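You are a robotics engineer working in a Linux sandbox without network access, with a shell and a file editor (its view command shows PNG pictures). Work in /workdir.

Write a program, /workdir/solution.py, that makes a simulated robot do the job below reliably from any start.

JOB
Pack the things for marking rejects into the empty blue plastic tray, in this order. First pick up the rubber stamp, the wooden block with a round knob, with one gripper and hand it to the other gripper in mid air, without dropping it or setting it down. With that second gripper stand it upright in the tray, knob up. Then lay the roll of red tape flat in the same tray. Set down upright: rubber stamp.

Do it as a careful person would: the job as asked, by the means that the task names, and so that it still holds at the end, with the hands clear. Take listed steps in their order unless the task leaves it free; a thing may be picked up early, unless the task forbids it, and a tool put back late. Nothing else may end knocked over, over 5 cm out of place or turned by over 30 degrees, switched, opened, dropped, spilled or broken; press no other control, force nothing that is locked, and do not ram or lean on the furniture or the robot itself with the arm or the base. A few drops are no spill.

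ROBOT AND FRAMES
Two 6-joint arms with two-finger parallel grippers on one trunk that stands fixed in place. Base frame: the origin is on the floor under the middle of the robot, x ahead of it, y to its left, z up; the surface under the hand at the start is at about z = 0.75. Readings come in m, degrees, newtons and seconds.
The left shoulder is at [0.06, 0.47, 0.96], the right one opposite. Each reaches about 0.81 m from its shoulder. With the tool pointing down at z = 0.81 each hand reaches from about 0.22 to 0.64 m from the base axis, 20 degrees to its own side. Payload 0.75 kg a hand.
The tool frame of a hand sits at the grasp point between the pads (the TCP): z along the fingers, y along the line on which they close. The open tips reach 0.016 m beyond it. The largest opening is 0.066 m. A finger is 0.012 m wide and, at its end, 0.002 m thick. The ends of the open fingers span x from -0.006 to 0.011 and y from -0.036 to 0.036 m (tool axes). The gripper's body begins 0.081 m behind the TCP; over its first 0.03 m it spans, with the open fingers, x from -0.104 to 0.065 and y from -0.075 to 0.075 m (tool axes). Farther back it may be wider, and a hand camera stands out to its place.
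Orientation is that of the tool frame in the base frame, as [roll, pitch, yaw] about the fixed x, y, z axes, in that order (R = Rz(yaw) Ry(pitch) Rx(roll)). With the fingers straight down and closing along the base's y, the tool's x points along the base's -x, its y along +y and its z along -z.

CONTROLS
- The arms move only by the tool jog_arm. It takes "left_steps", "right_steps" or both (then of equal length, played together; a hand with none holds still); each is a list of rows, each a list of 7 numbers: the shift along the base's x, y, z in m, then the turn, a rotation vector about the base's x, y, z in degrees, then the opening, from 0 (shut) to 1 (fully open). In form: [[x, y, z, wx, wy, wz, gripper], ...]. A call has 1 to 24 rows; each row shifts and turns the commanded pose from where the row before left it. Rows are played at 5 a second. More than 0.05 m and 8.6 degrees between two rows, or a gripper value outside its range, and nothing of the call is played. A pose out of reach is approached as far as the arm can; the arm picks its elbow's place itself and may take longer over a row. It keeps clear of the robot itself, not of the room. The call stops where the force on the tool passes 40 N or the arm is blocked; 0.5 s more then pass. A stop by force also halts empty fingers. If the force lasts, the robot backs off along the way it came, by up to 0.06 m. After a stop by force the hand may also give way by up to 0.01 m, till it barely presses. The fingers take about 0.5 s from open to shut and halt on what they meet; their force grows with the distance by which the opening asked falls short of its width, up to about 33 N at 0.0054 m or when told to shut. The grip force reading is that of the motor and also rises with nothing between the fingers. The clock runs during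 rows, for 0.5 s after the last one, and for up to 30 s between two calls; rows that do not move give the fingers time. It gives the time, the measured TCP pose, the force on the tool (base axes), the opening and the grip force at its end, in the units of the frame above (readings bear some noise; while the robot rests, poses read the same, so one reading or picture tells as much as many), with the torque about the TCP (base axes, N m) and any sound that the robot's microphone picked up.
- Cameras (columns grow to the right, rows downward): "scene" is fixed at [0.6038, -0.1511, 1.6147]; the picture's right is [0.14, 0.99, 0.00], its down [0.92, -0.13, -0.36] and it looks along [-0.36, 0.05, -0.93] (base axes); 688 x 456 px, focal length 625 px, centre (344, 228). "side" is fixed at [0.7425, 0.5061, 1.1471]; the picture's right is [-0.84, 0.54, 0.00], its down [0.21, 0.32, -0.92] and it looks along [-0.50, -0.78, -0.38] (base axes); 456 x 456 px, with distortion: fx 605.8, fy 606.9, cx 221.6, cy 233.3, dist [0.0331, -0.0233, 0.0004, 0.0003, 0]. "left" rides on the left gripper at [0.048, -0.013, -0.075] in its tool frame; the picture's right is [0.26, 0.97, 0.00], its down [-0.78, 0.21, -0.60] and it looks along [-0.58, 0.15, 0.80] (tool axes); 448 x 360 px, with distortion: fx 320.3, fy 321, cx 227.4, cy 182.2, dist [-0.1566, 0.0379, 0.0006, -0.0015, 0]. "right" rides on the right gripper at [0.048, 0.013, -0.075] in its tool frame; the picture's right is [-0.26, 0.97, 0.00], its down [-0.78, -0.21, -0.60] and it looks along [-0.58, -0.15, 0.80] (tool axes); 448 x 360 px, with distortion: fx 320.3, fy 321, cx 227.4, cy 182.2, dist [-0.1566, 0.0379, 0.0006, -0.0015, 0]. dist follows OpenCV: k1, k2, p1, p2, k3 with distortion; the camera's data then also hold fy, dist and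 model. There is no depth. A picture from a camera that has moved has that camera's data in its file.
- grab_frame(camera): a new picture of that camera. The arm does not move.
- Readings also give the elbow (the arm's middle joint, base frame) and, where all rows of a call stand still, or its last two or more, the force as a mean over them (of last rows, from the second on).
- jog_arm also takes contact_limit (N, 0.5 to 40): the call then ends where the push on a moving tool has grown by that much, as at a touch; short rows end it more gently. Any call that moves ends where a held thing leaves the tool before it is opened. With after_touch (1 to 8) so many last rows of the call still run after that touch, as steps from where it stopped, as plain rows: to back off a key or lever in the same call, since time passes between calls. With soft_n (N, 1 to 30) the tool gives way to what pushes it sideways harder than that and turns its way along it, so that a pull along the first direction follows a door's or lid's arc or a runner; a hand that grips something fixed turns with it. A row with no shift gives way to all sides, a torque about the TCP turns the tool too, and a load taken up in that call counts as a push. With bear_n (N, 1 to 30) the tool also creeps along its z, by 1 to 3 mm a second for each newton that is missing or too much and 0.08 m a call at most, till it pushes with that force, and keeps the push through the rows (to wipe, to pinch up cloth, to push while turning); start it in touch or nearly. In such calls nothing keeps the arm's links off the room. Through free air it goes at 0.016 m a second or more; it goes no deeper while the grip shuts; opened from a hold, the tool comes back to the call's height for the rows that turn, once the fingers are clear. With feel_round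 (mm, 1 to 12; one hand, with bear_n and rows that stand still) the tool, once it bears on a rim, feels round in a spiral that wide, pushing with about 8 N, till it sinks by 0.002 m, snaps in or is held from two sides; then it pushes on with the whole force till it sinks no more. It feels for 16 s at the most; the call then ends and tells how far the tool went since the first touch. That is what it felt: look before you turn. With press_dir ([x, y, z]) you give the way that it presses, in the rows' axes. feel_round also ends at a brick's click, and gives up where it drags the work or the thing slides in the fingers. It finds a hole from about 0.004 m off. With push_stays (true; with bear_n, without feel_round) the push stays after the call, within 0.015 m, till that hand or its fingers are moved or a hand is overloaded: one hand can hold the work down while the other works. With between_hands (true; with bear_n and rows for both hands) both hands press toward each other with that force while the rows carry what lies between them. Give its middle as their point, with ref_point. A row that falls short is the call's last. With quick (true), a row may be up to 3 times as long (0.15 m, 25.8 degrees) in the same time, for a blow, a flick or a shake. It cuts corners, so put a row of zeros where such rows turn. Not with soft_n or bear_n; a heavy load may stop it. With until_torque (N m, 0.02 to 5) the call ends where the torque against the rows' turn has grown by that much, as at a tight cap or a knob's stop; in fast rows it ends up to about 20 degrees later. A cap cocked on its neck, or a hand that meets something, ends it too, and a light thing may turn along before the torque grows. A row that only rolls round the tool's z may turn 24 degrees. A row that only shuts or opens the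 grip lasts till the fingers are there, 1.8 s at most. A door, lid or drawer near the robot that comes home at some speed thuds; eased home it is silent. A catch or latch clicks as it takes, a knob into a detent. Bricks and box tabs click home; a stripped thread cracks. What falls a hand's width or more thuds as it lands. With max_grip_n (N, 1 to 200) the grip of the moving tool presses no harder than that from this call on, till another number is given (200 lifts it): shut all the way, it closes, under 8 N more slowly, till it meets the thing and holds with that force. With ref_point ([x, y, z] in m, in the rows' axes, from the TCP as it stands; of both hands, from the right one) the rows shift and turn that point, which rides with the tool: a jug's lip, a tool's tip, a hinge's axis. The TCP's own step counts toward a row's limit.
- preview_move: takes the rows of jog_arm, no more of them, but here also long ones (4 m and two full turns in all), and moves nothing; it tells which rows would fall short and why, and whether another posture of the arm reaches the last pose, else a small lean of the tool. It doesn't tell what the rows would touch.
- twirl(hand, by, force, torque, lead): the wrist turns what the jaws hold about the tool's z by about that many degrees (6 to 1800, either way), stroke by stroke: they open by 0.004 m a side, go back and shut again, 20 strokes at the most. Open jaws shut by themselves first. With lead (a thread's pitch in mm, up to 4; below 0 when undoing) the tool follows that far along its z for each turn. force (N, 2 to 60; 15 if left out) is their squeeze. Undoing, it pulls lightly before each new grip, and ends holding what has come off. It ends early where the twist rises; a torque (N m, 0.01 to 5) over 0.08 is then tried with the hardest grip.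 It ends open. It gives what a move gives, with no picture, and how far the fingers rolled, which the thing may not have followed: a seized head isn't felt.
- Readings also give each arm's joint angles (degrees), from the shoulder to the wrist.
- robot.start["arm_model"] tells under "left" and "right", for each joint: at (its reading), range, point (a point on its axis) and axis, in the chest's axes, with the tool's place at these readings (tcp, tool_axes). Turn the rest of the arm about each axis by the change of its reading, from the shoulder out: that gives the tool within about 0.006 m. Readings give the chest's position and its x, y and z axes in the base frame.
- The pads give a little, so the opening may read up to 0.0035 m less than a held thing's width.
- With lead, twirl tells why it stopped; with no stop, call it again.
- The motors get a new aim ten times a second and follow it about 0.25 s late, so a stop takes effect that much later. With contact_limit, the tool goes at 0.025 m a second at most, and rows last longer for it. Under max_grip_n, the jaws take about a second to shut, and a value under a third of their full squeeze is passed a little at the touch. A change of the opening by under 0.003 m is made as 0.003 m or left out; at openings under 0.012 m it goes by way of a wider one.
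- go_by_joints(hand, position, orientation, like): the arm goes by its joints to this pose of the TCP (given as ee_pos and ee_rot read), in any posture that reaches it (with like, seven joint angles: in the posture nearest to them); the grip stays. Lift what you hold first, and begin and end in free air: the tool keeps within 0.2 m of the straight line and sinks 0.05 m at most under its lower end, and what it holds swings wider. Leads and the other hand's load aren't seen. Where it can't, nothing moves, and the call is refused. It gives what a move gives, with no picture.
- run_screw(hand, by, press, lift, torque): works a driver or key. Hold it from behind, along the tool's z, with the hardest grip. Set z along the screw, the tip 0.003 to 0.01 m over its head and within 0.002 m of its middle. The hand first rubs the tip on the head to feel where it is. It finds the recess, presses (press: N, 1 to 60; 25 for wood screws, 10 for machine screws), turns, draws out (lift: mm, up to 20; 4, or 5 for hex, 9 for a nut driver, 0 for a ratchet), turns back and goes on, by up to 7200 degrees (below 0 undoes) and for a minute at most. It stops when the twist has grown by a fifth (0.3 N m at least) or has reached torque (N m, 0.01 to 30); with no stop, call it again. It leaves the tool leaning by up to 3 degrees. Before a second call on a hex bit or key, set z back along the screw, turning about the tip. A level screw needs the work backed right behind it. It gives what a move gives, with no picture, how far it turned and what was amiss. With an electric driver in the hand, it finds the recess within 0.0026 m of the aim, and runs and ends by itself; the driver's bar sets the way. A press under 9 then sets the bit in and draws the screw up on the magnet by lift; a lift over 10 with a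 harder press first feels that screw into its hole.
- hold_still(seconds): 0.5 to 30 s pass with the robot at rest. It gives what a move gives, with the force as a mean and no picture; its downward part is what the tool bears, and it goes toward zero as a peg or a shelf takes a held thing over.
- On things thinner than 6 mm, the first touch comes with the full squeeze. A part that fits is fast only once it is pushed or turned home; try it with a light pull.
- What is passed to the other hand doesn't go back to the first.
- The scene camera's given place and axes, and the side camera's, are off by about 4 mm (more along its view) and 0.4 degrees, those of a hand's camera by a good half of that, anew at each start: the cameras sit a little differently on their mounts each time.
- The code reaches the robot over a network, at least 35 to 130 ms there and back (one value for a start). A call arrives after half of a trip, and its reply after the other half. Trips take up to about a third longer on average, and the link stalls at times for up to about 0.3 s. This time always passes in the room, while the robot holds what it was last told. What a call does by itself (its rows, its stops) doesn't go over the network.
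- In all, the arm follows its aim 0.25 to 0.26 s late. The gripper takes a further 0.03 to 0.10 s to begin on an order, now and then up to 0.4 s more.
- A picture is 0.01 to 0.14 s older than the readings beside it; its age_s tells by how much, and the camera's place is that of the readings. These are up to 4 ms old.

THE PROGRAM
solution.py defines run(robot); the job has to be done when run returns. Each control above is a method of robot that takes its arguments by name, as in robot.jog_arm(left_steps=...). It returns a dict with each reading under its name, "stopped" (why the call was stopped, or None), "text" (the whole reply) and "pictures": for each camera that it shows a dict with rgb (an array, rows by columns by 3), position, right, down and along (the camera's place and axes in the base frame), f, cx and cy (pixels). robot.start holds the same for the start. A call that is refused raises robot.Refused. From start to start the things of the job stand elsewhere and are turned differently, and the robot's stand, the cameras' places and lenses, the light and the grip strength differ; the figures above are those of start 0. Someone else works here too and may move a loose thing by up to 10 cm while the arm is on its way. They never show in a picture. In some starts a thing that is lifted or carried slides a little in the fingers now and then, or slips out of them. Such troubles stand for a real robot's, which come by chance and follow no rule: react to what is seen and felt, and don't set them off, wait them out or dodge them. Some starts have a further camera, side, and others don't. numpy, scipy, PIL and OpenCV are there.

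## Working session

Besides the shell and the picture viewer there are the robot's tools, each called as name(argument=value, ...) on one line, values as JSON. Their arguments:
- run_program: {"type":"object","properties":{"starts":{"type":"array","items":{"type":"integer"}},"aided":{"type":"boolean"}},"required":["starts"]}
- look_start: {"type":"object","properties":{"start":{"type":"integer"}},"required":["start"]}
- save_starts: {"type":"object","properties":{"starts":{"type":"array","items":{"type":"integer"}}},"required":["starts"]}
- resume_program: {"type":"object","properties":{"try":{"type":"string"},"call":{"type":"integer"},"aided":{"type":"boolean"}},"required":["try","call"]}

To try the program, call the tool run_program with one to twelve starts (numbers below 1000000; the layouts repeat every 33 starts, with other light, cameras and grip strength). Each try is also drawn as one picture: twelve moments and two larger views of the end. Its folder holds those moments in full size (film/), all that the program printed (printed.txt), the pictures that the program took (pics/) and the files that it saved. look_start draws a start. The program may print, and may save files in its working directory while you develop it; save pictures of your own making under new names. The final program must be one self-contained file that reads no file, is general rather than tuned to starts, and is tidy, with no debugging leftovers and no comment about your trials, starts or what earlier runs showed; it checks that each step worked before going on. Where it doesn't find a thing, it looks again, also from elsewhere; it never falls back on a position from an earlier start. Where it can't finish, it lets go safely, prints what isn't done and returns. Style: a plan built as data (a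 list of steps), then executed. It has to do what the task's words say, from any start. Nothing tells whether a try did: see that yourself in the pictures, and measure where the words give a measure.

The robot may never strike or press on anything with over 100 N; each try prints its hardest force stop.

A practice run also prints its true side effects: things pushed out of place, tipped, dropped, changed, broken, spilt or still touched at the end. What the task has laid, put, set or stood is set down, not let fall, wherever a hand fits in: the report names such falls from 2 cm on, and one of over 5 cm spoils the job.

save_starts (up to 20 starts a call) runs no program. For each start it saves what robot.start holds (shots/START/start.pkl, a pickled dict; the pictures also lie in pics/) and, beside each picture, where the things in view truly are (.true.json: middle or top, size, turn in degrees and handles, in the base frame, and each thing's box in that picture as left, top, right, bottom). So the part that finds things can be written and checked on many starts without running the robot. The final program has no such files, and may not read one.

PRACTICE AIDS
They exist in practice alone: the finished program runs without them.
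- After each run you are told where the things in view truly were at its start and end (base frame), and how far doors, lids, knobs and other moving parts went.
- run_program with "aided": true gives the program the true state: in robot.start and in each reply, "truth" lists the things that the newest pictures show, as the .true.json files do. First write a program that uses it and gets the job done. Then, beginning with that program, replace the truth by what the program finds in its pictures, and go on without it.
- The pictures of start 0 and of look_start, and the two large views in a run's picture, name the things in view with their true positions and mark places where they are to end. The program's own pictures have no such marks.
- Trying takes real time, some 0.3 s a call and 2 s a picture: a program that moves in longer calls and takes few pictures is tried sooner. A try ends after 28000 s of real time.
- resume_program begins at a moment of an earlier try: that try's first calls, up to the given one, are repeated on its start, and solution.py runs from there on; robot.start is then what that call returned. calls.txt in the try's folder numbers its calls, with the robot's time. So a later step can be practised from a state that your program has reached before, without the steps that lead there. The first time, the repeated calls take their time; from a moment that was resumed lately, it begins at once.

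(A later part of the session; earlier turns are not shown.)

run_program(starts=[645078,762863,583890,83833,109285,909092,867900,766259,801197,230608,804932,356947])

```text
start 645078: the program ran to its end; ended at 245 s after 160 calls; force stops 0; side effects: none; picture: runs/029_start645078/film.png
truly, at the start (base frame, m): rubber stamp middle [0.559, -0.155, 0.789], turned 169.0 degrees; finished goods tray middle [0.552, 0.042, 0.765], turned -135.0 degrees; insulating tape middle [0.487, -0.081, 0.759], turned -53.0 degrees; lot card middle [0.41, -0.042, 0.75], turned -135.0 degrees; battery tester switch middle [0.637, 0.17, 0.789], turned to -24.0 degrees (shut -24.0, open 24.0); soldering station plug middle [0.459, 0.079, 0.668], turned -135.0 degrees; scouring sponge middle [0.325, -0.155, 0.766]; battery tester cord middle [0.704, 0.082, 0.758]; battery tester middle [0.71, 0.229, 0.773], turned -120.0 degrees; battery tester spring contact middle [0.731, 0.216, 0.79], slid to -0.0 (shut 0.0, open 0.006); top tool cabinet drawer middle [0.39, -1.097, 0.872], slid to 0.0 (shut 0.0, open 0.375); flux cleaner spray trigger middle [0.63, -0.19, 0.93], turned to -0.0 degrees (shut 0.0, open 20.0); flux cleaner spray middle [0.608, -0.212, 0.862], turned -135.0 degrees; second tool cabinet drawer middle [0.39, -1.097, 0.779], slid to 0.0 (shut 0.0, open 0.375); battery tester plug middle [0.731, -0.08, 0.764], turned -135.0 degrees
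truly, at the end (base frame, m): rubber stamp middle [0.601, 0.028, 0.791], turned -27.0 degrees; finished goods tray middle [0.553, 0.042, 0.765], turned -135.0 degrees; insulating tape middle [0.522, 0.069, 0.762], turned -34.0 degrees; scouring sponge middle [0.325, -0.155, 0.766]; ink pad middle [0.488, -0.29, 0.758], turned -135.0 degrees; flux cleaner spray trigger middle [0.63, -0.19, 0.93], turned to -0.0 degrees (shut 0.0, open 20.0); flux cleaner spray middle [0.608, -0.212, 0.862], turned -135.0 degrees; battery tester switch middle [0.637, 0.17, 0.789], turned to -24.0 degrees (shut -24.0, open 24.0)
truly, parts that move: battery tester switch turns from -24 (shut) to 24 (open) degrees: -24 at the start, -24 to -24 on the way, -24 at the end; battery tester spring contact slides from 0 (shut) to 6 (open) mm: -0 at the start, -0 to -0 on the way, -0 at the end; top tool cabinet drawer slides from 0 (shut) to 375 (open) mm: 0 at the start, 0 to 0 on the way, 0 at the end; flux cleaner spray trigger turns from 0 (shut) to 20 (open) degrees: -0 at the start, -0 to -0 on the way, -0 at the end; second tool cabinet drawer slides from 0 (shut) to 375 (open) mm: 0 at the start, 0 to 0 on the way, 0 at the end
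find the things on the bench
pick up the stamp with the right hand
hand the stamp to the left hand
stand the stamp in the tray
pick up the tape
lay the tape in the tray
Done: the stamp stands in the tray and the tape lies beside it.

start 762863: the program ran to its end; ended at 283 s after 178 calls; force stops 0; side effects: none; picture: runs/029_start762863/film.png
truly, at the start (base frame, m): rubber stamp middle [0.51, -0.22, 0.789], turned 52.0 degrees; finished goods tray middle [0.525, 0.032, 0.765], turned 40.0 degrees; insulating tape middle [0.424, -0.155, 0.759], turned -135.0 degrees; scouring sponge middle [0.29, -0.191, 0.766]; flux cleaner spray trigger middle [0.594, -0.226, 0.93], turned to -0.0 degrees (shut 0.0, open 20.0); ink pad middle [0.452, -0.325, 0.758], turned -135.0 degrees; flux cleaner spray middle [0.573, -0.247, 0.862], turned -135.0 degrees; lot card middle [0.375, -0.078, 0.75], turned -135.0 degrees; soldering station plug middle [0.424, 0.043, 0.668], turned -135.0 degrees; battery tester plug middle [0.695, -0.115, 0.764], turned -135.0 degrees; battery tester switch middle [0.602, 0.135, 0.789], turned to -24.0 degrees (shut -24.0, open 24.0)
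truly, at the end (base frame, m): rubber stamp middle [0.568, 0.006, 0.791], turned 154.0 degrees; finished goods tray middle [0.525, 0.031, 0.765], turned 40.0 degrees; insulating tape middle [0.499, 0.034, 0.762], turned -86.0 degrees; scouring sponge middle [0.29, -0.191, 0.766]; ink pad middle [0.452, -0.325, 0.758], turned -135.0 degrees; flux cleaner spray trigger middle [0.594, -0.226, 0.93], turned to -0.0 degrees (shut 0.0, open 20.0); flux cleaner spray middle [0.573, -0.247, 0.862], turned -135.0 degrees; lot card middle [0.375, -0.078, 0.75], turned -135.0 degrees; battery tester switch middle [0.602, 0.135, 0.789], turned to -24.0 degrees (shut -24.0, open 24.0)
truly, parts that move: flux cleaner spray trigger turns from 0 (shut) to 20 (open) degrees: -0 at the start, -0 to -0 on the way, -0 at the end; battery tester switch turns from -24 (shut) to 24 (open) degrees: -24 at the start, -24 to -24 on the way, -24 at the end; battery tester spring contact slides from 0 (shut) to 6 (open) mm: -0 at the start, -0 to -0 on the way, -0 at the end
find the things on the bench
pick up the stamp with the right hand
hand the stamp to the left hand
stand the stamp in the tray
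pick up the tape
  setback: the tape is not where it was
find the things on the bench
pick up the tape
lay the tape in the tray
Done: the stamp stands in the tray and the tape lies beside it.

start 583890: the program ran to its end; ended at 235 s after 159 calls; force stops 0; side effects: none; picture: runs/029_start583890/film.png
truly, at the start (base frame, m): rubber stamp middle [0.529, -0.16, 0.789], turned -29.0 degrees; finished goods tray middle [0.565, -0.029, 0.765], turned 39.0 degrees; insulating tape middle [0.441, -0.217, 0.759], turned -114.0 degrees; lot card middle [0.41, -0.113, 0.75], turned -135.0 degrees; scouring sponge middle [0.325, -0.226, 0.766]; flux cleaner spray trigger middle [0.63, -0.261, 0.93], turned to -0.0 degrees (shut 0.0, open 20.0); soldering station plug middle [0.459, 0.008, 0.668], turned -135.0 degrees; flux cleaner spray middle [0.608, -0.283, 0.862], turned -135.0 degrees; battery tester switch middle [0.638, 0.1, 0.789], turned to -24.0 degrees (shut -24.0, open 24.0); ink pad middle [0.488, -0.36, 0.758], turned -135.0 degrees; battery tester cord middle [0.704, 0.012, 0.757]; battery tester middle [0.71, 0.158, 0.773], turned -120.0 degrees; battery tester spring contact middle [0.731, 0.145, 0.79], slid to -0.0 (shut 0.0, open 0.006)
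truly, at the end (base frame, m): rubber stamp middle [0.58, 0.0, 0.791], turned 133.0 degrees; finished goods tray middle [0.565, -0.029, 0.765], turned 39.0 degrees; insulating tape middle [0.58, -0.077, 0.762], turned -94.0 degrees; scouring sponge middle [0.325, -0.226, 0.766]; ink pad middle [0.488, -0.36, 0.758], turned -135.0 degrees; flux cleaner spray trigger middle [0.63, -0.261, 0.93], turned to -0.0 degrees (shut 0.0, open 20.0); flux cleaner spray middle [0.608, -0.283, 0.862], turned -135.0 degrees; lot card middle [0.41, -0.113, 0.75], turned -135.0 degrees
truly, parts that move: flux cleaner spray trigger turns from 0 (shut) to 20 (open) degrees: -0 at the start, -0 to -0 on the way, -0 at the end; battery tester switch turns from -24 (shut) to 24 (open) degrees: -24 at the start, -24 to -24 on the way, -24 at the end; battery tester spring contact slides from 0 (shut) to 6 (open) mm: -0 at the start, -0 to -0 on the way, -0 at the end
find the things on the bench
pick up the stamp with the right hand
hand the stamp to the left hand
stand the stamp in the tray
pick up the tape
lay the tape in the tray
Done: the stamp stands in the tray and the tape lies beside it.

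start 83833: the program ran to its end; ended at 297 s after 176 calls; force stops 0; side effects: none; picture: runs/029_start83833/film.png
truly, at the start (base frame, m): rubber stamp middle [0.599, -0.197, 0.789], turned -32.0 degrees; finished goods tray middle [0.482, -0.028, 0.765], turned -135.0 degrees; insulating tape middle [0.484, -0.199, 0.759], turned -136.0 degrees; flux cleaner spray trigger middle [0.559, -0.261, 0.93], turned to -0.0 degrees (shut 0.0, open 20.0); flux cleaner spray middle [0.537, -0.283, 0.862], turned -135.0 degrees; ink pad middle [0.417, -0.36, 0.758], turned -135.0 degrees; battery tester switch middle [0.567, 0.099, 0.789], turned to -24.0 degrees (shut -24.0, open 24.0); lot card middle [0.339, -0.113, 0.75], turned -135.0 degrees; scouring sponge middle [0.255, -0.226, 0.766]; soldering station plug middle [0.388, 0.008, 0.668], turned -135.0 degrees; battery tester middle [0.64, 0.158, 0.773], turned -120.0 degrees; battery tester spring contact middle [0.66, 0.145, 0.79], slid to -0.0 (shut 0.0, open 0.006); battery tester cord middle [0.633, 0.011, 0.758]; battery tester plug middle [0.66, -0.151, 0.764], turned -135.0 degrees
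truly, at the end (base frame, m): rubber stamp middle [0.526, -0.049, 0.791], turned 146.0 degrees; finished goods tray middle [0.482, -0.028, 0.765], turned -135.0 degrees; insulating tape middle [0.454, -0.003, 0.762], turned -60.0 degrees; flux cleaner spray trigger middle [0.559, -0.261, 0.93], turned to -0.0 degrees (shut 0.0, open 20.0); scouring sponge middle [0.255, -0.226, 0.766]; ink pad middle [0.417, -0.36, 0.758], turned -135.0 degrees; flux cleaner spray middle [0.537, -0.283, 0.862], turned -135.0 degrees; lot card middle [0.339, -0.113, 0.75], turned -135.0 degrees; battery tester switch middle [0.567, 0.099, 0.789], turned to -24.0 degrees (shut -24.0, open 24.0)
truly, parts that move: flux cleaner spray trigger turns from 0 (shut) to 20 (open) degrees: -0 at the start, -0 to -0 on the way, -0 at the end; battery tester switch turns from -24 (shut) to 24 (open) degrees: -24 at the start, -24 to -24 on the way, -24 at the end; battery tester spring contact slides from 0 (shut) to 6 (open) mm: -0 at the start, -0 to -0 on the way, -0 at the end
find the things on the bench
pick up the stamp with the right hand
hand the stamp to the left hand
stand the stamp in the tray
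pick up the tape
  setback: the tape is not where it was
find the things on the bench
pick up the tape
lay the tape in the tray
Done: the stamp stands in the tray and the tape lies beside it.

start 109285: the program ran to its end; ended at 239 s after 157 calls; force stops 0; side effects: none; picture: runs/029_start109285/film.png
truly, at the start (base frame, m): rubber stamp middle [0.602, -0.111, 0.789], turned -116.0 degrees; finished goods tray middle [0.509, 0.033, 0.765], turned 57.0 degrees; insulating tape middle [0.467, -0.141, 0.759], turned 32.0 degrees; scouring sponge middle [0.29, -0.191, 0.766]; flux cleaner spray trigger middle [0.594, -0.226, 0.93], turned to -0.0 degrees (shut 0.0, open 20.0); ink pad middle [0.452, -0.325, 0.758], turned -135.0 degrees; flux cleaner spray middle [0.573, -0.247, 0.862], turned -135.0 degrees; lot card middle [0.375, -0.078, 0.75], turned -135.0 degrees; battery tester switch middle [0.602, 0.135, 0.789], turned to -24.0 degrees (shut -24.0, open 24.0); soldering station plug middle [0.424, 0.043, 0.668], turned -135.0 degrees; battery tester plug middle [0.695, -0.115, 0.764], turned -135.0 degrees
truly, at the end (base frame, m): rubber stamp middle [0.545, 0.004, 0.791], turned -22.0 degrees; finished goods tray middle [0.509, 0.033, 0.765], turned 57.0 degrees; insulating tape middle [0.47, 0.036, 0.762], turned 61.0 degrees; scouring sponge middle [0.29, -0.191, 0.766]; ink pad middle [0.452, -0.325, 0.758], turned -135.0 degrees; flux cleaner spray trigger middle [0.594, -0.226, 0.93], turned to -0.0 degrees (shut 0.0, open 20.0); flux cleaner spray middle [0.573, -0.247, 0.862], turned -135.0 degrees; lot card middle [0.375, -0.078, 0.75], turned -135.0 degrees; battery tester switch middle [0.602, 0.135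, 0.789], turned to -24.0 degrees (shut -24.0, open 24.0)
truly, parts that move: flux cleaner spray trigger turns from 0 (shut) to 20 (open) degrees: -0 at the start, -0 to -0 on the way, -0 at the end; battery tester switch turns from -24 (shut) to 24 (open) degrees: -24 at the start, -24 to -24 on the way, -24 at the end; battery tester spring contact slides from 0 (shut) to 6 (open) mm: -0 at the start, -0 to -0 on the way, -0 at the end
find the things on the bench
pick up the stamp with the right hand
hand the stamp to the left hand
stand the stamp in the tray
pick up the tape
lay the tape in the tray
Done: the stamp stands in the tray and the tape lies beside it.

start 909092: the program ran to its end; ended at 261 s after 166 calls; force stops 0; side effects: none; picture: runs/029_start909092/film.png
truly, at the start (base frame, m): rubber stamp middle [0.566, -0.164, 0.789], turned 105.0 degrees; finished goods tray middle [0.46, 0.002, 0.765], turned -130.0 degrees; insulating tape middle [0.424, -0.146, 0.759], turned 117.0 degrees; battery tester switch middle [0.567, 0.1, 0.789], turned to -24.0 degrees (shut -24.0, open 24.0); flux cleaner spray trigger middle [0.559, -0.261, 0.93], turned to -0.0 degrees (shut 0.0, open 20.0); flux cleaner spray middle [0.537, -0.283, 0.862], turned -135.0 degrees; scouring sponge middle [0.255, -0.226, 0.766]; battery tester middle [0.64, 0.158, 0.773], turned -120.0 degrees; battery tester spring contact middle [0.66, 0.145, 0.79], slid to -0.0 (shut 0.0, open 0.006); lot card middle [0.339, -0.113, 0.75], turned -135.0 degrees; ink pad middle [0.417, -0.36, 0.758], turned -135.0 degrees; battery tester cord middle [0.633, 0.012, 0.757]; yellow torch cover middle [0.759, 0.005, 0.81], turned 133.0 degrees; yellow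 torch cover middle [0.755, -0.001, 0.799], turned 133.0 degrees; yellow torch cover middle [0.751, -0.008, 0.789], turned 133.0 degrees; yellow torch cover middle [0.747, -0.015, 0.778], turned 134.0 degrees
truly, at the end (base frame, m): rubber stamp middle [0.508, -0.013, 0.791], turned -21.0 degrees; finished goods tray middle [0.46, 0.002, 0.765], turned -131.0 degrees; insulating tape middle [0.43, 0.018, 0.762], turned 125.0 degrees; flux cleaner spray trigger middle [0.559, -0.261, 0.93], turned to -0.0 degrees (shut 0.0, open 20.0); scouring sponge middle [0.255, -0.226, 0.766]; ink pad middle [0.417, -0.36, 0.758], turned -135.0 degrees; flux cleaner spray middle [0.537, -0.283, 0.862], turned -135.0 degrees; lot card middle [0.339, -0.113, 0.75], turned -135.0 degrees; battery tester switch middle [0.567, 0.1, 0.789], turned to -24.0 degrees (shut -24.0, open 24.0)
truly, parts that move: battery tester switch turns from -24 (shut) to 24 (open) degrees: -24 at the start, -24 to -24 on the way, -24 at the end; flux cleaner spray trigger turns from 0 (shut) to 20 (open) degrees: -0 at the start, -0 to -0 on the way, -0 at the end; battery tester spring contact slides from 0 (shut) to 6 (open) mm: -0 at the start, -0 to -0 on the way, -0 at the end
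find the things on the bench
pick up the stamp with the right hand
hand the stamp to the left hand
stand the stamp in the tray
pick up the tape
lay the tape in the tray
Done: the stamp stands in the tray and the tape lies beside it.

start 867900: the program ran to its end; ended at 264 s after 178 calls; force stops 0; side effects: none; picture: runs/029_start867900/film.png
truly, at the start (base frame, m): rubber stamp middle [0.509, -0.181, 0.789], turned -101.0 degrees; finished goods tray middle [0.517, 0.007, 0.765], turned -135.0 degrees; insulating tape middle [0.381, -0.23, 0.759], turned -47.0 degrees; flux cleaner spray trigger middle [0.594, -0.226, 0.93], turned to -0.0 degrees (shut 0.0, open 20.0); flux cleaner spray middle [0.573, -0.247, 0.862], turned -135.0 degrees; scouring sponge middle [0.29, -0.191, 0.766]; ink pad middle [0.452, -0.325, 0.758], turned -135.0 degrees; lot card middle [0.375, -0.078, 0.75], turned -135.0 degrees; soldering station plug middle [0.424, 0.043, 0.668], turned -135.0 degrees; battery tester switch middle [0.602, 0.135, 0.789], turned to -24.0 degrees (shut -24.0, open 24.0); battery tester plug middle [0.695, -0.116, 0.764], turned -135.0 degrees
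truly, at the end (base frame, m): rubber stamp middle [0.564, -0.014, 0.791], turned 148.0 degrees; finished goods tray middle [0.517, 0.007, 0.765], turned -135.0 degrees; insulating tape middle [0.479, 0.019, 0.762], turned -3.0 degrees; scouring sponge middle [0.29, -0.191, 0.766]; ink pad middle [0.452, -0.325, 0.758], turned -135.0 degrees; flux cleaner spray trigger middle [0.594, -0.226, 0.93], turned to -0.0 degrees (shut 0.0, open 20.0); flux cleaner spray middle [0.573, -0.247, 0.862], turned -135.0 degrees; lot card middle [0.375, -0.078, 0.75], turned -135.0 degrees; battery tester switch middle [0.602, 0.135, 0.789], turned to -24.0 degrees (shut -24.0, open 24.0)
truly, parts that move: flux cleaner spray trigger turns from 0 (shut) to 20 (open) degrees: -0 at the start, -0 to -0 on the way, -0 at the end; battery tester switch turns from -24 (shut) to 24 (open) degrees: -24 at the start, -24 to -24 on the way, -24 at the end; battery tester spring contact slides from 0 (shut) to 6 (open) mm: -0 at the start, -0 to -0 on the way, -0 at the end
find the things on the bench
pick up the stamp with the right hand
hand the stamp to the left hand
stand the stamp in the tray
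pick up the tape
lay the tape in the tray
Done: the stamp stands in the tray and the tape lies beside it.

start 766259: the program ran to its end; ended at 282 s after 172 calls; force stops 0; side effects: none; picture: runs/029_start766259/film.png
truly, at the start (base frame, m): rubber stamp middle [0.575, -0.192, 0.789], turned -32.0 degrees; finished goods tray middle [0.491, -0.037, 0.765], turned 64.0 degrees; insulating tape middle [0.371, -0.211, 0.759], turned 71.0 degrees; flux cleaner spray trigger middle [0.559, -0.261, 0.93], turned to -0.0 degrees (shut 0.0, open 20.0); flux cleaner spray middle [0.537, -0.283, 0.862], turned -135.0 degrees; ink pad middle [0.417, -0.36, 0.758], turned -135.0 degrees; scouring sponge middle [0.255, -0.226, 0.766]; lot card middle [0.339, -0.114, 0.75], turned -135.0 degrees; battery tester switch middle [0.567, 0.099, 0.789], turned to -24.0 degrees (shut -24.0, open 24.0); soldering station plug middle [0.388, 0.008, 0.668], turned -135.0 degrees; battery tester cord middle [0.634, 0.011, 0.758]; battery tester plug middle [0.66, -0.151, 0.764], turned -135.0 degrees; battery tester middle [0.64, 0.158, 0.773], turned -120.0 degrees; battery tester spring contact middle [0.66, 0.145, 0.79], slid to -0.0 (shut 0.0, open 0.006); yellow torch cover middle [0.759, 0.005, 0.81], turned 133.0 degrees; yellow torch cover middle [0.755, -0.001, 0.799], turned 133.0 degrees
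truly, at the end (base frame, m): rubber stamp middle [0.536, -0.056, 0.791], turned 144.0 degrees; finished goods tray middle [0.491, -0.038, 0.765], turned 64.0 degrees; insulating tape middle [0.455, -0.032, 0.762], turned 71.0 degrees; flux cleaner spray trigger middle [0.559, -0.261, 0.93], turned to -0.0 degrees (shut 0.0, open 20.0); scouring sponge middle [0.255, -0.226, 0.766]; ink pad middle [0.417, -0.36, 0.758], turned -135.0 degrees; flux cleaner spray middle [0.537, -0.283, 0.862], turned -135.0 degrees; lot card middle [0.338, -0.115, 0.75], turned -135.0 degrees; battery tester switch middle [0.567, 0.099, 0.789], turned to -24.0 degrees (shut -24.0, open 24.0)
truly, parts that move: flux cleaner spray trigger turns from 0 (shut) to 20 (open) degrees: -0 at the start, -0 to -0 on the way, -0 at the end; battery tester switch turns from -24 (shut) to 24 (open) degrees: -24 at the start, -24 to -24 on the way, -24 at the end; battery tester spring contact slides from 0 (shut) to 6 (open) mm: -0 at the start, -0 to -0 on the way, -0 at the end
find the things on the bench
pick up the stamp with the right hand
hand the stamp to the left hand
stand the stamp in the tray
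pick up the tape
lay the tape in the tray
Done: the stamp stands in the tray and the tape lies beside it.

start 801197: the program ran to its end; ended at 277 s after 183 calls; force stops 0; side effects: none; picture: runs/029_start801197/film.png
truly, at the start (base frame, m): rubber stamp middle [0.518, -0.182, 0.789], turned -146.0 degrees; finished goods tray middle [0.477, -0.007, 0.765], turned 61.0 degrees; insulating tape middle [0.389, -0.191, 0.759], turned -135.0 degrees; flux cleaner spray trigger middle [0.559, -0.261, 0.93], turned to -0.0 degrees (shut 0.0, open 20.0); flux cleaner spray middle [0.537, -0.283, 0.862], turned -135.0 degrees; battery tester switch middle [0.567, 0.099, 0.789], turned to -24.0 degrees (shut -24.0, open 24.0); scouring sponge middle [0.255, -0.226, 0.766]; ink pad middle [0.417, -0.36, 0.758], turned -135.0 degrees; lot card middle [0.339, -0.113, 0.75], turned -135.0 degrees; soldering station plug middle [0.388, 0.008, 0.668], turned -135.0 degrees; battery tester middle [0.64, 0.158, 0.773], turned -120.0 degrees; battery tester spring contact middle [0.66, 0.145, 0.79], slid to -0.0 (shut 0.0, open 0.006); battery tester cord middle [0.633, 0.011, 0.758]; battery tester plug middle [0.66, -0.151, 0.764], turned -135.0 degrees
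truly, at the end (base frame, m): rubber stamp middle [0.528, -0.014, 0.791], turned -25.0 degrees; finished goods tray middle [0.477, -0.007, 0.765], turned 61.0 degrees; insulating tape middle [0.446, 0.006, 0.762], turned -93.0 degrees; scouring sponge middle [0.255, -0.226, 0.766]; flux cleaner spray trigger middle [0.559, -0.261, 0.93], turned to -0.0 degrees (shut 0.0, open 20.0); ink pad middle [0.417, -0.36, 0.758], turned -135.0 degrees; flux cleaner spray middle [0.537, -0.283, 0.862], turned -135.0 degrees; lot card middle [0.339, -0.113, 0.75], turned -135.0 degrees; battery tester switch middle [0.567, 0.099, 0.789], turned to -24.0 degrees (shut -24.0, open 24.0)
truly, parts that move: flux cleaner spray trigger turns from 0 (shut) to 20 (open) degrees: -0 at the start, -0 to -0 on the way, -0 at the end; battery tester switch turns from -24 (shut) to 24 (open) degrees: -24 at the start, -24 to -24 on the way, -24 at the end; battery tester spring contact slides from 0 (shut) to 6 (open) mm: -0 at the start, -0 to -0 on the way, -0 at the end
find the things on the bench
pick up the stamp with the right hand
hand the stamp to the left hand
stand the stamp in the tray
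pick up the tape
  setback: the tape is not where it was
find the things on the bench
pick up the tape
lay the tape in the tray
Done: the stamp stands in the tray and the tape lies beside it.

start 230608: the program ran to its end; ended at 271 s after 166 calls; force stops 0; side effects: none; picture: runs/029_start230608/film.png
truly, at the start (base frame, m): rubber stamp middle [0.509, -0.226, 0.789], turned -138.0 degrees; finished goods tray middle [0.517, -0.064, 0.765], turned -135.0 degrees; insulating tape middle [0.397, -0.238, 0.759], turned -120.0 degrees; flux cleaner spray trigger middle [0.594, -0.297, 0.93], turned to -0.0 degrees (shut 0.0, open 20.0); flux cleaner spray middle [0.573, -0.318, 0.862], turned -135.0 degrees; ink pad middle [0.452, -0.396, 0.758], turned -135.0 degrees; scouring sponge middle [0.29, -0.262, 0.766]; lot card middle [0.375, -0.148, 0.75], turned -135.0 degrees; battery tester switch middle [0.602, 0.064, 0.789], turned to -24.0 degrees (shut -24.0, open 24.0); soldering station plug middle [0.424, -0.028, 0.668], turned -135.0 degrees; battery tester plug middle [0.695, -0.186, 0.764], turned -135.0 degrees; battery tester middle [0.675, 0.122, 0.773], turned -120.0 degrees; battery tester spring contact middle [0.695, 0.109, 0.79], slid to -0.0 (shut 0.0, open 0.006); battery tester cord middle [0.668, -0.024, 0.758]
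truly, at the end (base frame, m): rubber stamp middle [0.531, -0.035, 0.791], turned -30.0 degrees; finished goods tray middle [0.517, -0.064, 0.765], turned -135.0 degrees; insulating tape middle [0.546, -0.111, 0.762], turned -70.0 degrees; scouring sponge middle [0.29, -0.262, 0.766]; flux cleaner spray trigger middle [0.594, -0.297, 0.93], turned to -0.0 degrees (shut 0.0, open 20.0); ink pad middle [0.452, -0.396, 0.758], turned -135.0 degrees; flux cleaner spray middle [0.573, -0.318, 0.862], turned -135.0 degrees; lot card middle [0.375, -0.148, 0.75], turned -135.0 degrees
truly, parts that move: flux cleaner spray trigger turns from 0 (shut) to 20 (open) degrees: -0 at the start, -0 to -0 on the way, -0 at the end; battery tester switch turns from -24 (shut) to 24 (open) degrees: -24 at the start, -24 to -24 on the way, -24 at the end; battery tester spring contact slides from 0 (shut) to 6 (open) mm: -0 at the start, -0 to -0 on the way, -0 at the end
find the things on the bench
pick up the stamp with the right hand
hand the stamp to the left hand
stand the stamp in the tray
pick up the tape
lay the tape in the tray
Done: the stamp stands in the tray and the tape lies beside it.

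start 804932: the program ran to its end; ended at 240 s after 165 calls; force stops 0; side effects: none; picture: runs/029_start804932/film.png
truly, at the start (base frame, m): rubber stamp middle [0.578, -0.152, 0.789], turned -140.0 degrees; finished goods tray middle [0.517, 0.028, 0.765], turned -131.0 degrees; insulating tape middle [0.443, -0.142, 0.759], turned 49.0 degrees; scouring sponge middle [0.29, -0.191, 0.766]; flux cleaner spray trigger middle [0.594, -0.226, 0.93], turned to -0.0 degrees (shut 0.0, open 20.0); flux cleaner spray middle [0.573, -0.247, 0.862], turned -135.0 degrees; lot card middle [0.375, -0.078, 0.75], turned -135.0 degrees; ink pad middle [0.452, -0.325, 0.758], turned -135.0 degrees; soldering station plug middle [0.424, 0.043, 0.668], turned -135.0 degrees; battery tester switch middle [0.602, 0.135, 0.789], turned to -24.0 degrees (shut -24.0, open 24.0); battery tester plug middle [0.695, -0.115, 0.764], turned -135.0 degrees; battery tester cord middle [0.668, 0.048, 0.758]; battery tester middle [0.675, 0.193, 0.773], turned -120.0 degrees; battery tester spring contact middle [0.695, 0.18, 0.79], slid to -0.0 (shut 0.0, open 0.006)
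truly, at the end (base frame, m): rubber stamp middle [0.552, 0.002, 0.791], turned -26.0 degrees; finished goods tray middle [0.518, 0.028, 0.765], turned -132.0 degrees; insulating tape middle [0.48, 0.042, 0.762], turned 70.0 degrees; scouring sponge middle [0.29, -0.191, 0.766]; ink pad middle [0.452, -0.325, 0.758], turned -135.0 degrees; flux cleaner spray trigger middle [0.594, -0.226, 0.93], turned to -0.0 degrees (shut 0.0, open 20.0); flux cleaner spray middle [0.573, -0.247, 0.862], turned -135.0 degrees; lot card middle [0.375, -0.078, 0.75], turned -135.0 degrees; battery tester switch middle [0.602, 0.135, 0.789], turned to -24.0 degrees (shut -24.0, open 24.0)
truly, parts that move: flux cleaner spray trigger turns from 0 (shut) to 20 (open) degrees: -0 at the start, -0 to -0 on the way, -0 at the end; battery tester switch turns from -24 (shut) to 24 (open) degrees: -24 at the start, -24 to -24 on the way, -24 at the end; battery tester spring contact slides from 0 (shut) to 6 (open) mm: -0 at the start, -0 to -0 on the way, -0 at the end
find the things on the bench
pick up the stamp with the right hand
hand the stamp to the left hand
stand the stamp in the tray
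pick up the tape
lay the tape in the tray
Done: the stamp stands in the tray and the tape lies beside it.

start 356947: the program ran to its end; ended at 258 s after 177 calls; force stops 0; side effects: none; picture: runs/029_start356947/film.png
truly, at the start (base frame, m): rubber stamp middle [0.487, -0.209, 0.789], turned -37.0 degrees; finished goods tray middle [0.503, 0.025, 0.765], turned -123.0 degrees; insulating tape middle [0.392, -0.164, 0.759], turned 128.0 degrees; scouring sponge middle [0.29, -0.191, 0.766]; flux cleaner spray trigger middle [0.594, -0.226, 0.93], turned to -0.0 degrees (shut 0.0, open 20.0); flux cleaner spray middle [0.573, -0.247, 0.862], turned -135.0 degrees; ink pad middle [0.452, -0.325, 0.758], turned -135.0 degrees; lot card middle [0.375, -0.078, 0.75], turned -135.0 degrees; soldering station plug middle [0.424, 0.043, 0.668], turned -135.0 degrees; battery tester plug middle [0.695, -0.116, 0.764], turned -135.0 degrees; battery tester switch middle [0.602, 0.135, 0.789], turned to -24.0 degrees (shut -24.0, open 24.0)
truly, at the end (base frame, m): rubber stamp middle [0.537, -0.006, 0.791], turned 152.0 degrees; finished goods tray middle [0.503, 0.025, 0.765], turned -123.0 degrees; insulating tape middle [0.463, 0.033, 0.762], turned 161.0 degrees; scouring sponge middle [0.29, -0.191, 0.766]; ink pad middle [0.452, -0.325, 0.758], turned -135.0 degrees; flux cleaner spray trigger middle [0.594, -0.226, 0.93], turned to -0.0 degrees (shut 0.0, open 20.0); flux cleaner spray middle [0.573, -0.247, 0.862], turned -135.0 degrees; lot card middle [0.375, -0.078, 0.75], turned -135.0 degrees; battery tester switch middle [0.602, 0.135, 0.789], turned to -24.0 degrees (shut -24.0, open 24.0)
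truly, parts that move: flux cleaner spray trigger turns from 0 (shut) to 20 (open) degrees: -0 at the start, -0 to -0 on the way, -0 at the end; battery tester switch turns from -24 (shut) to 24 (open) degrees: -24 at the start, -24 to -24 on the way, -24 at the end; battery tester spring contact slides from 0 (shut) to 6 (open) mm: -0 at the start, -0 to -0 on the way, -0 at the end
find the things on the bench
pick up the stamp with the right hand
hand the stamp to the left hand
stand the stamp in the tray
pick up the tape
lay the tape in the tray
Done: the stamp stands in the tray and the tape lies beside it.
```

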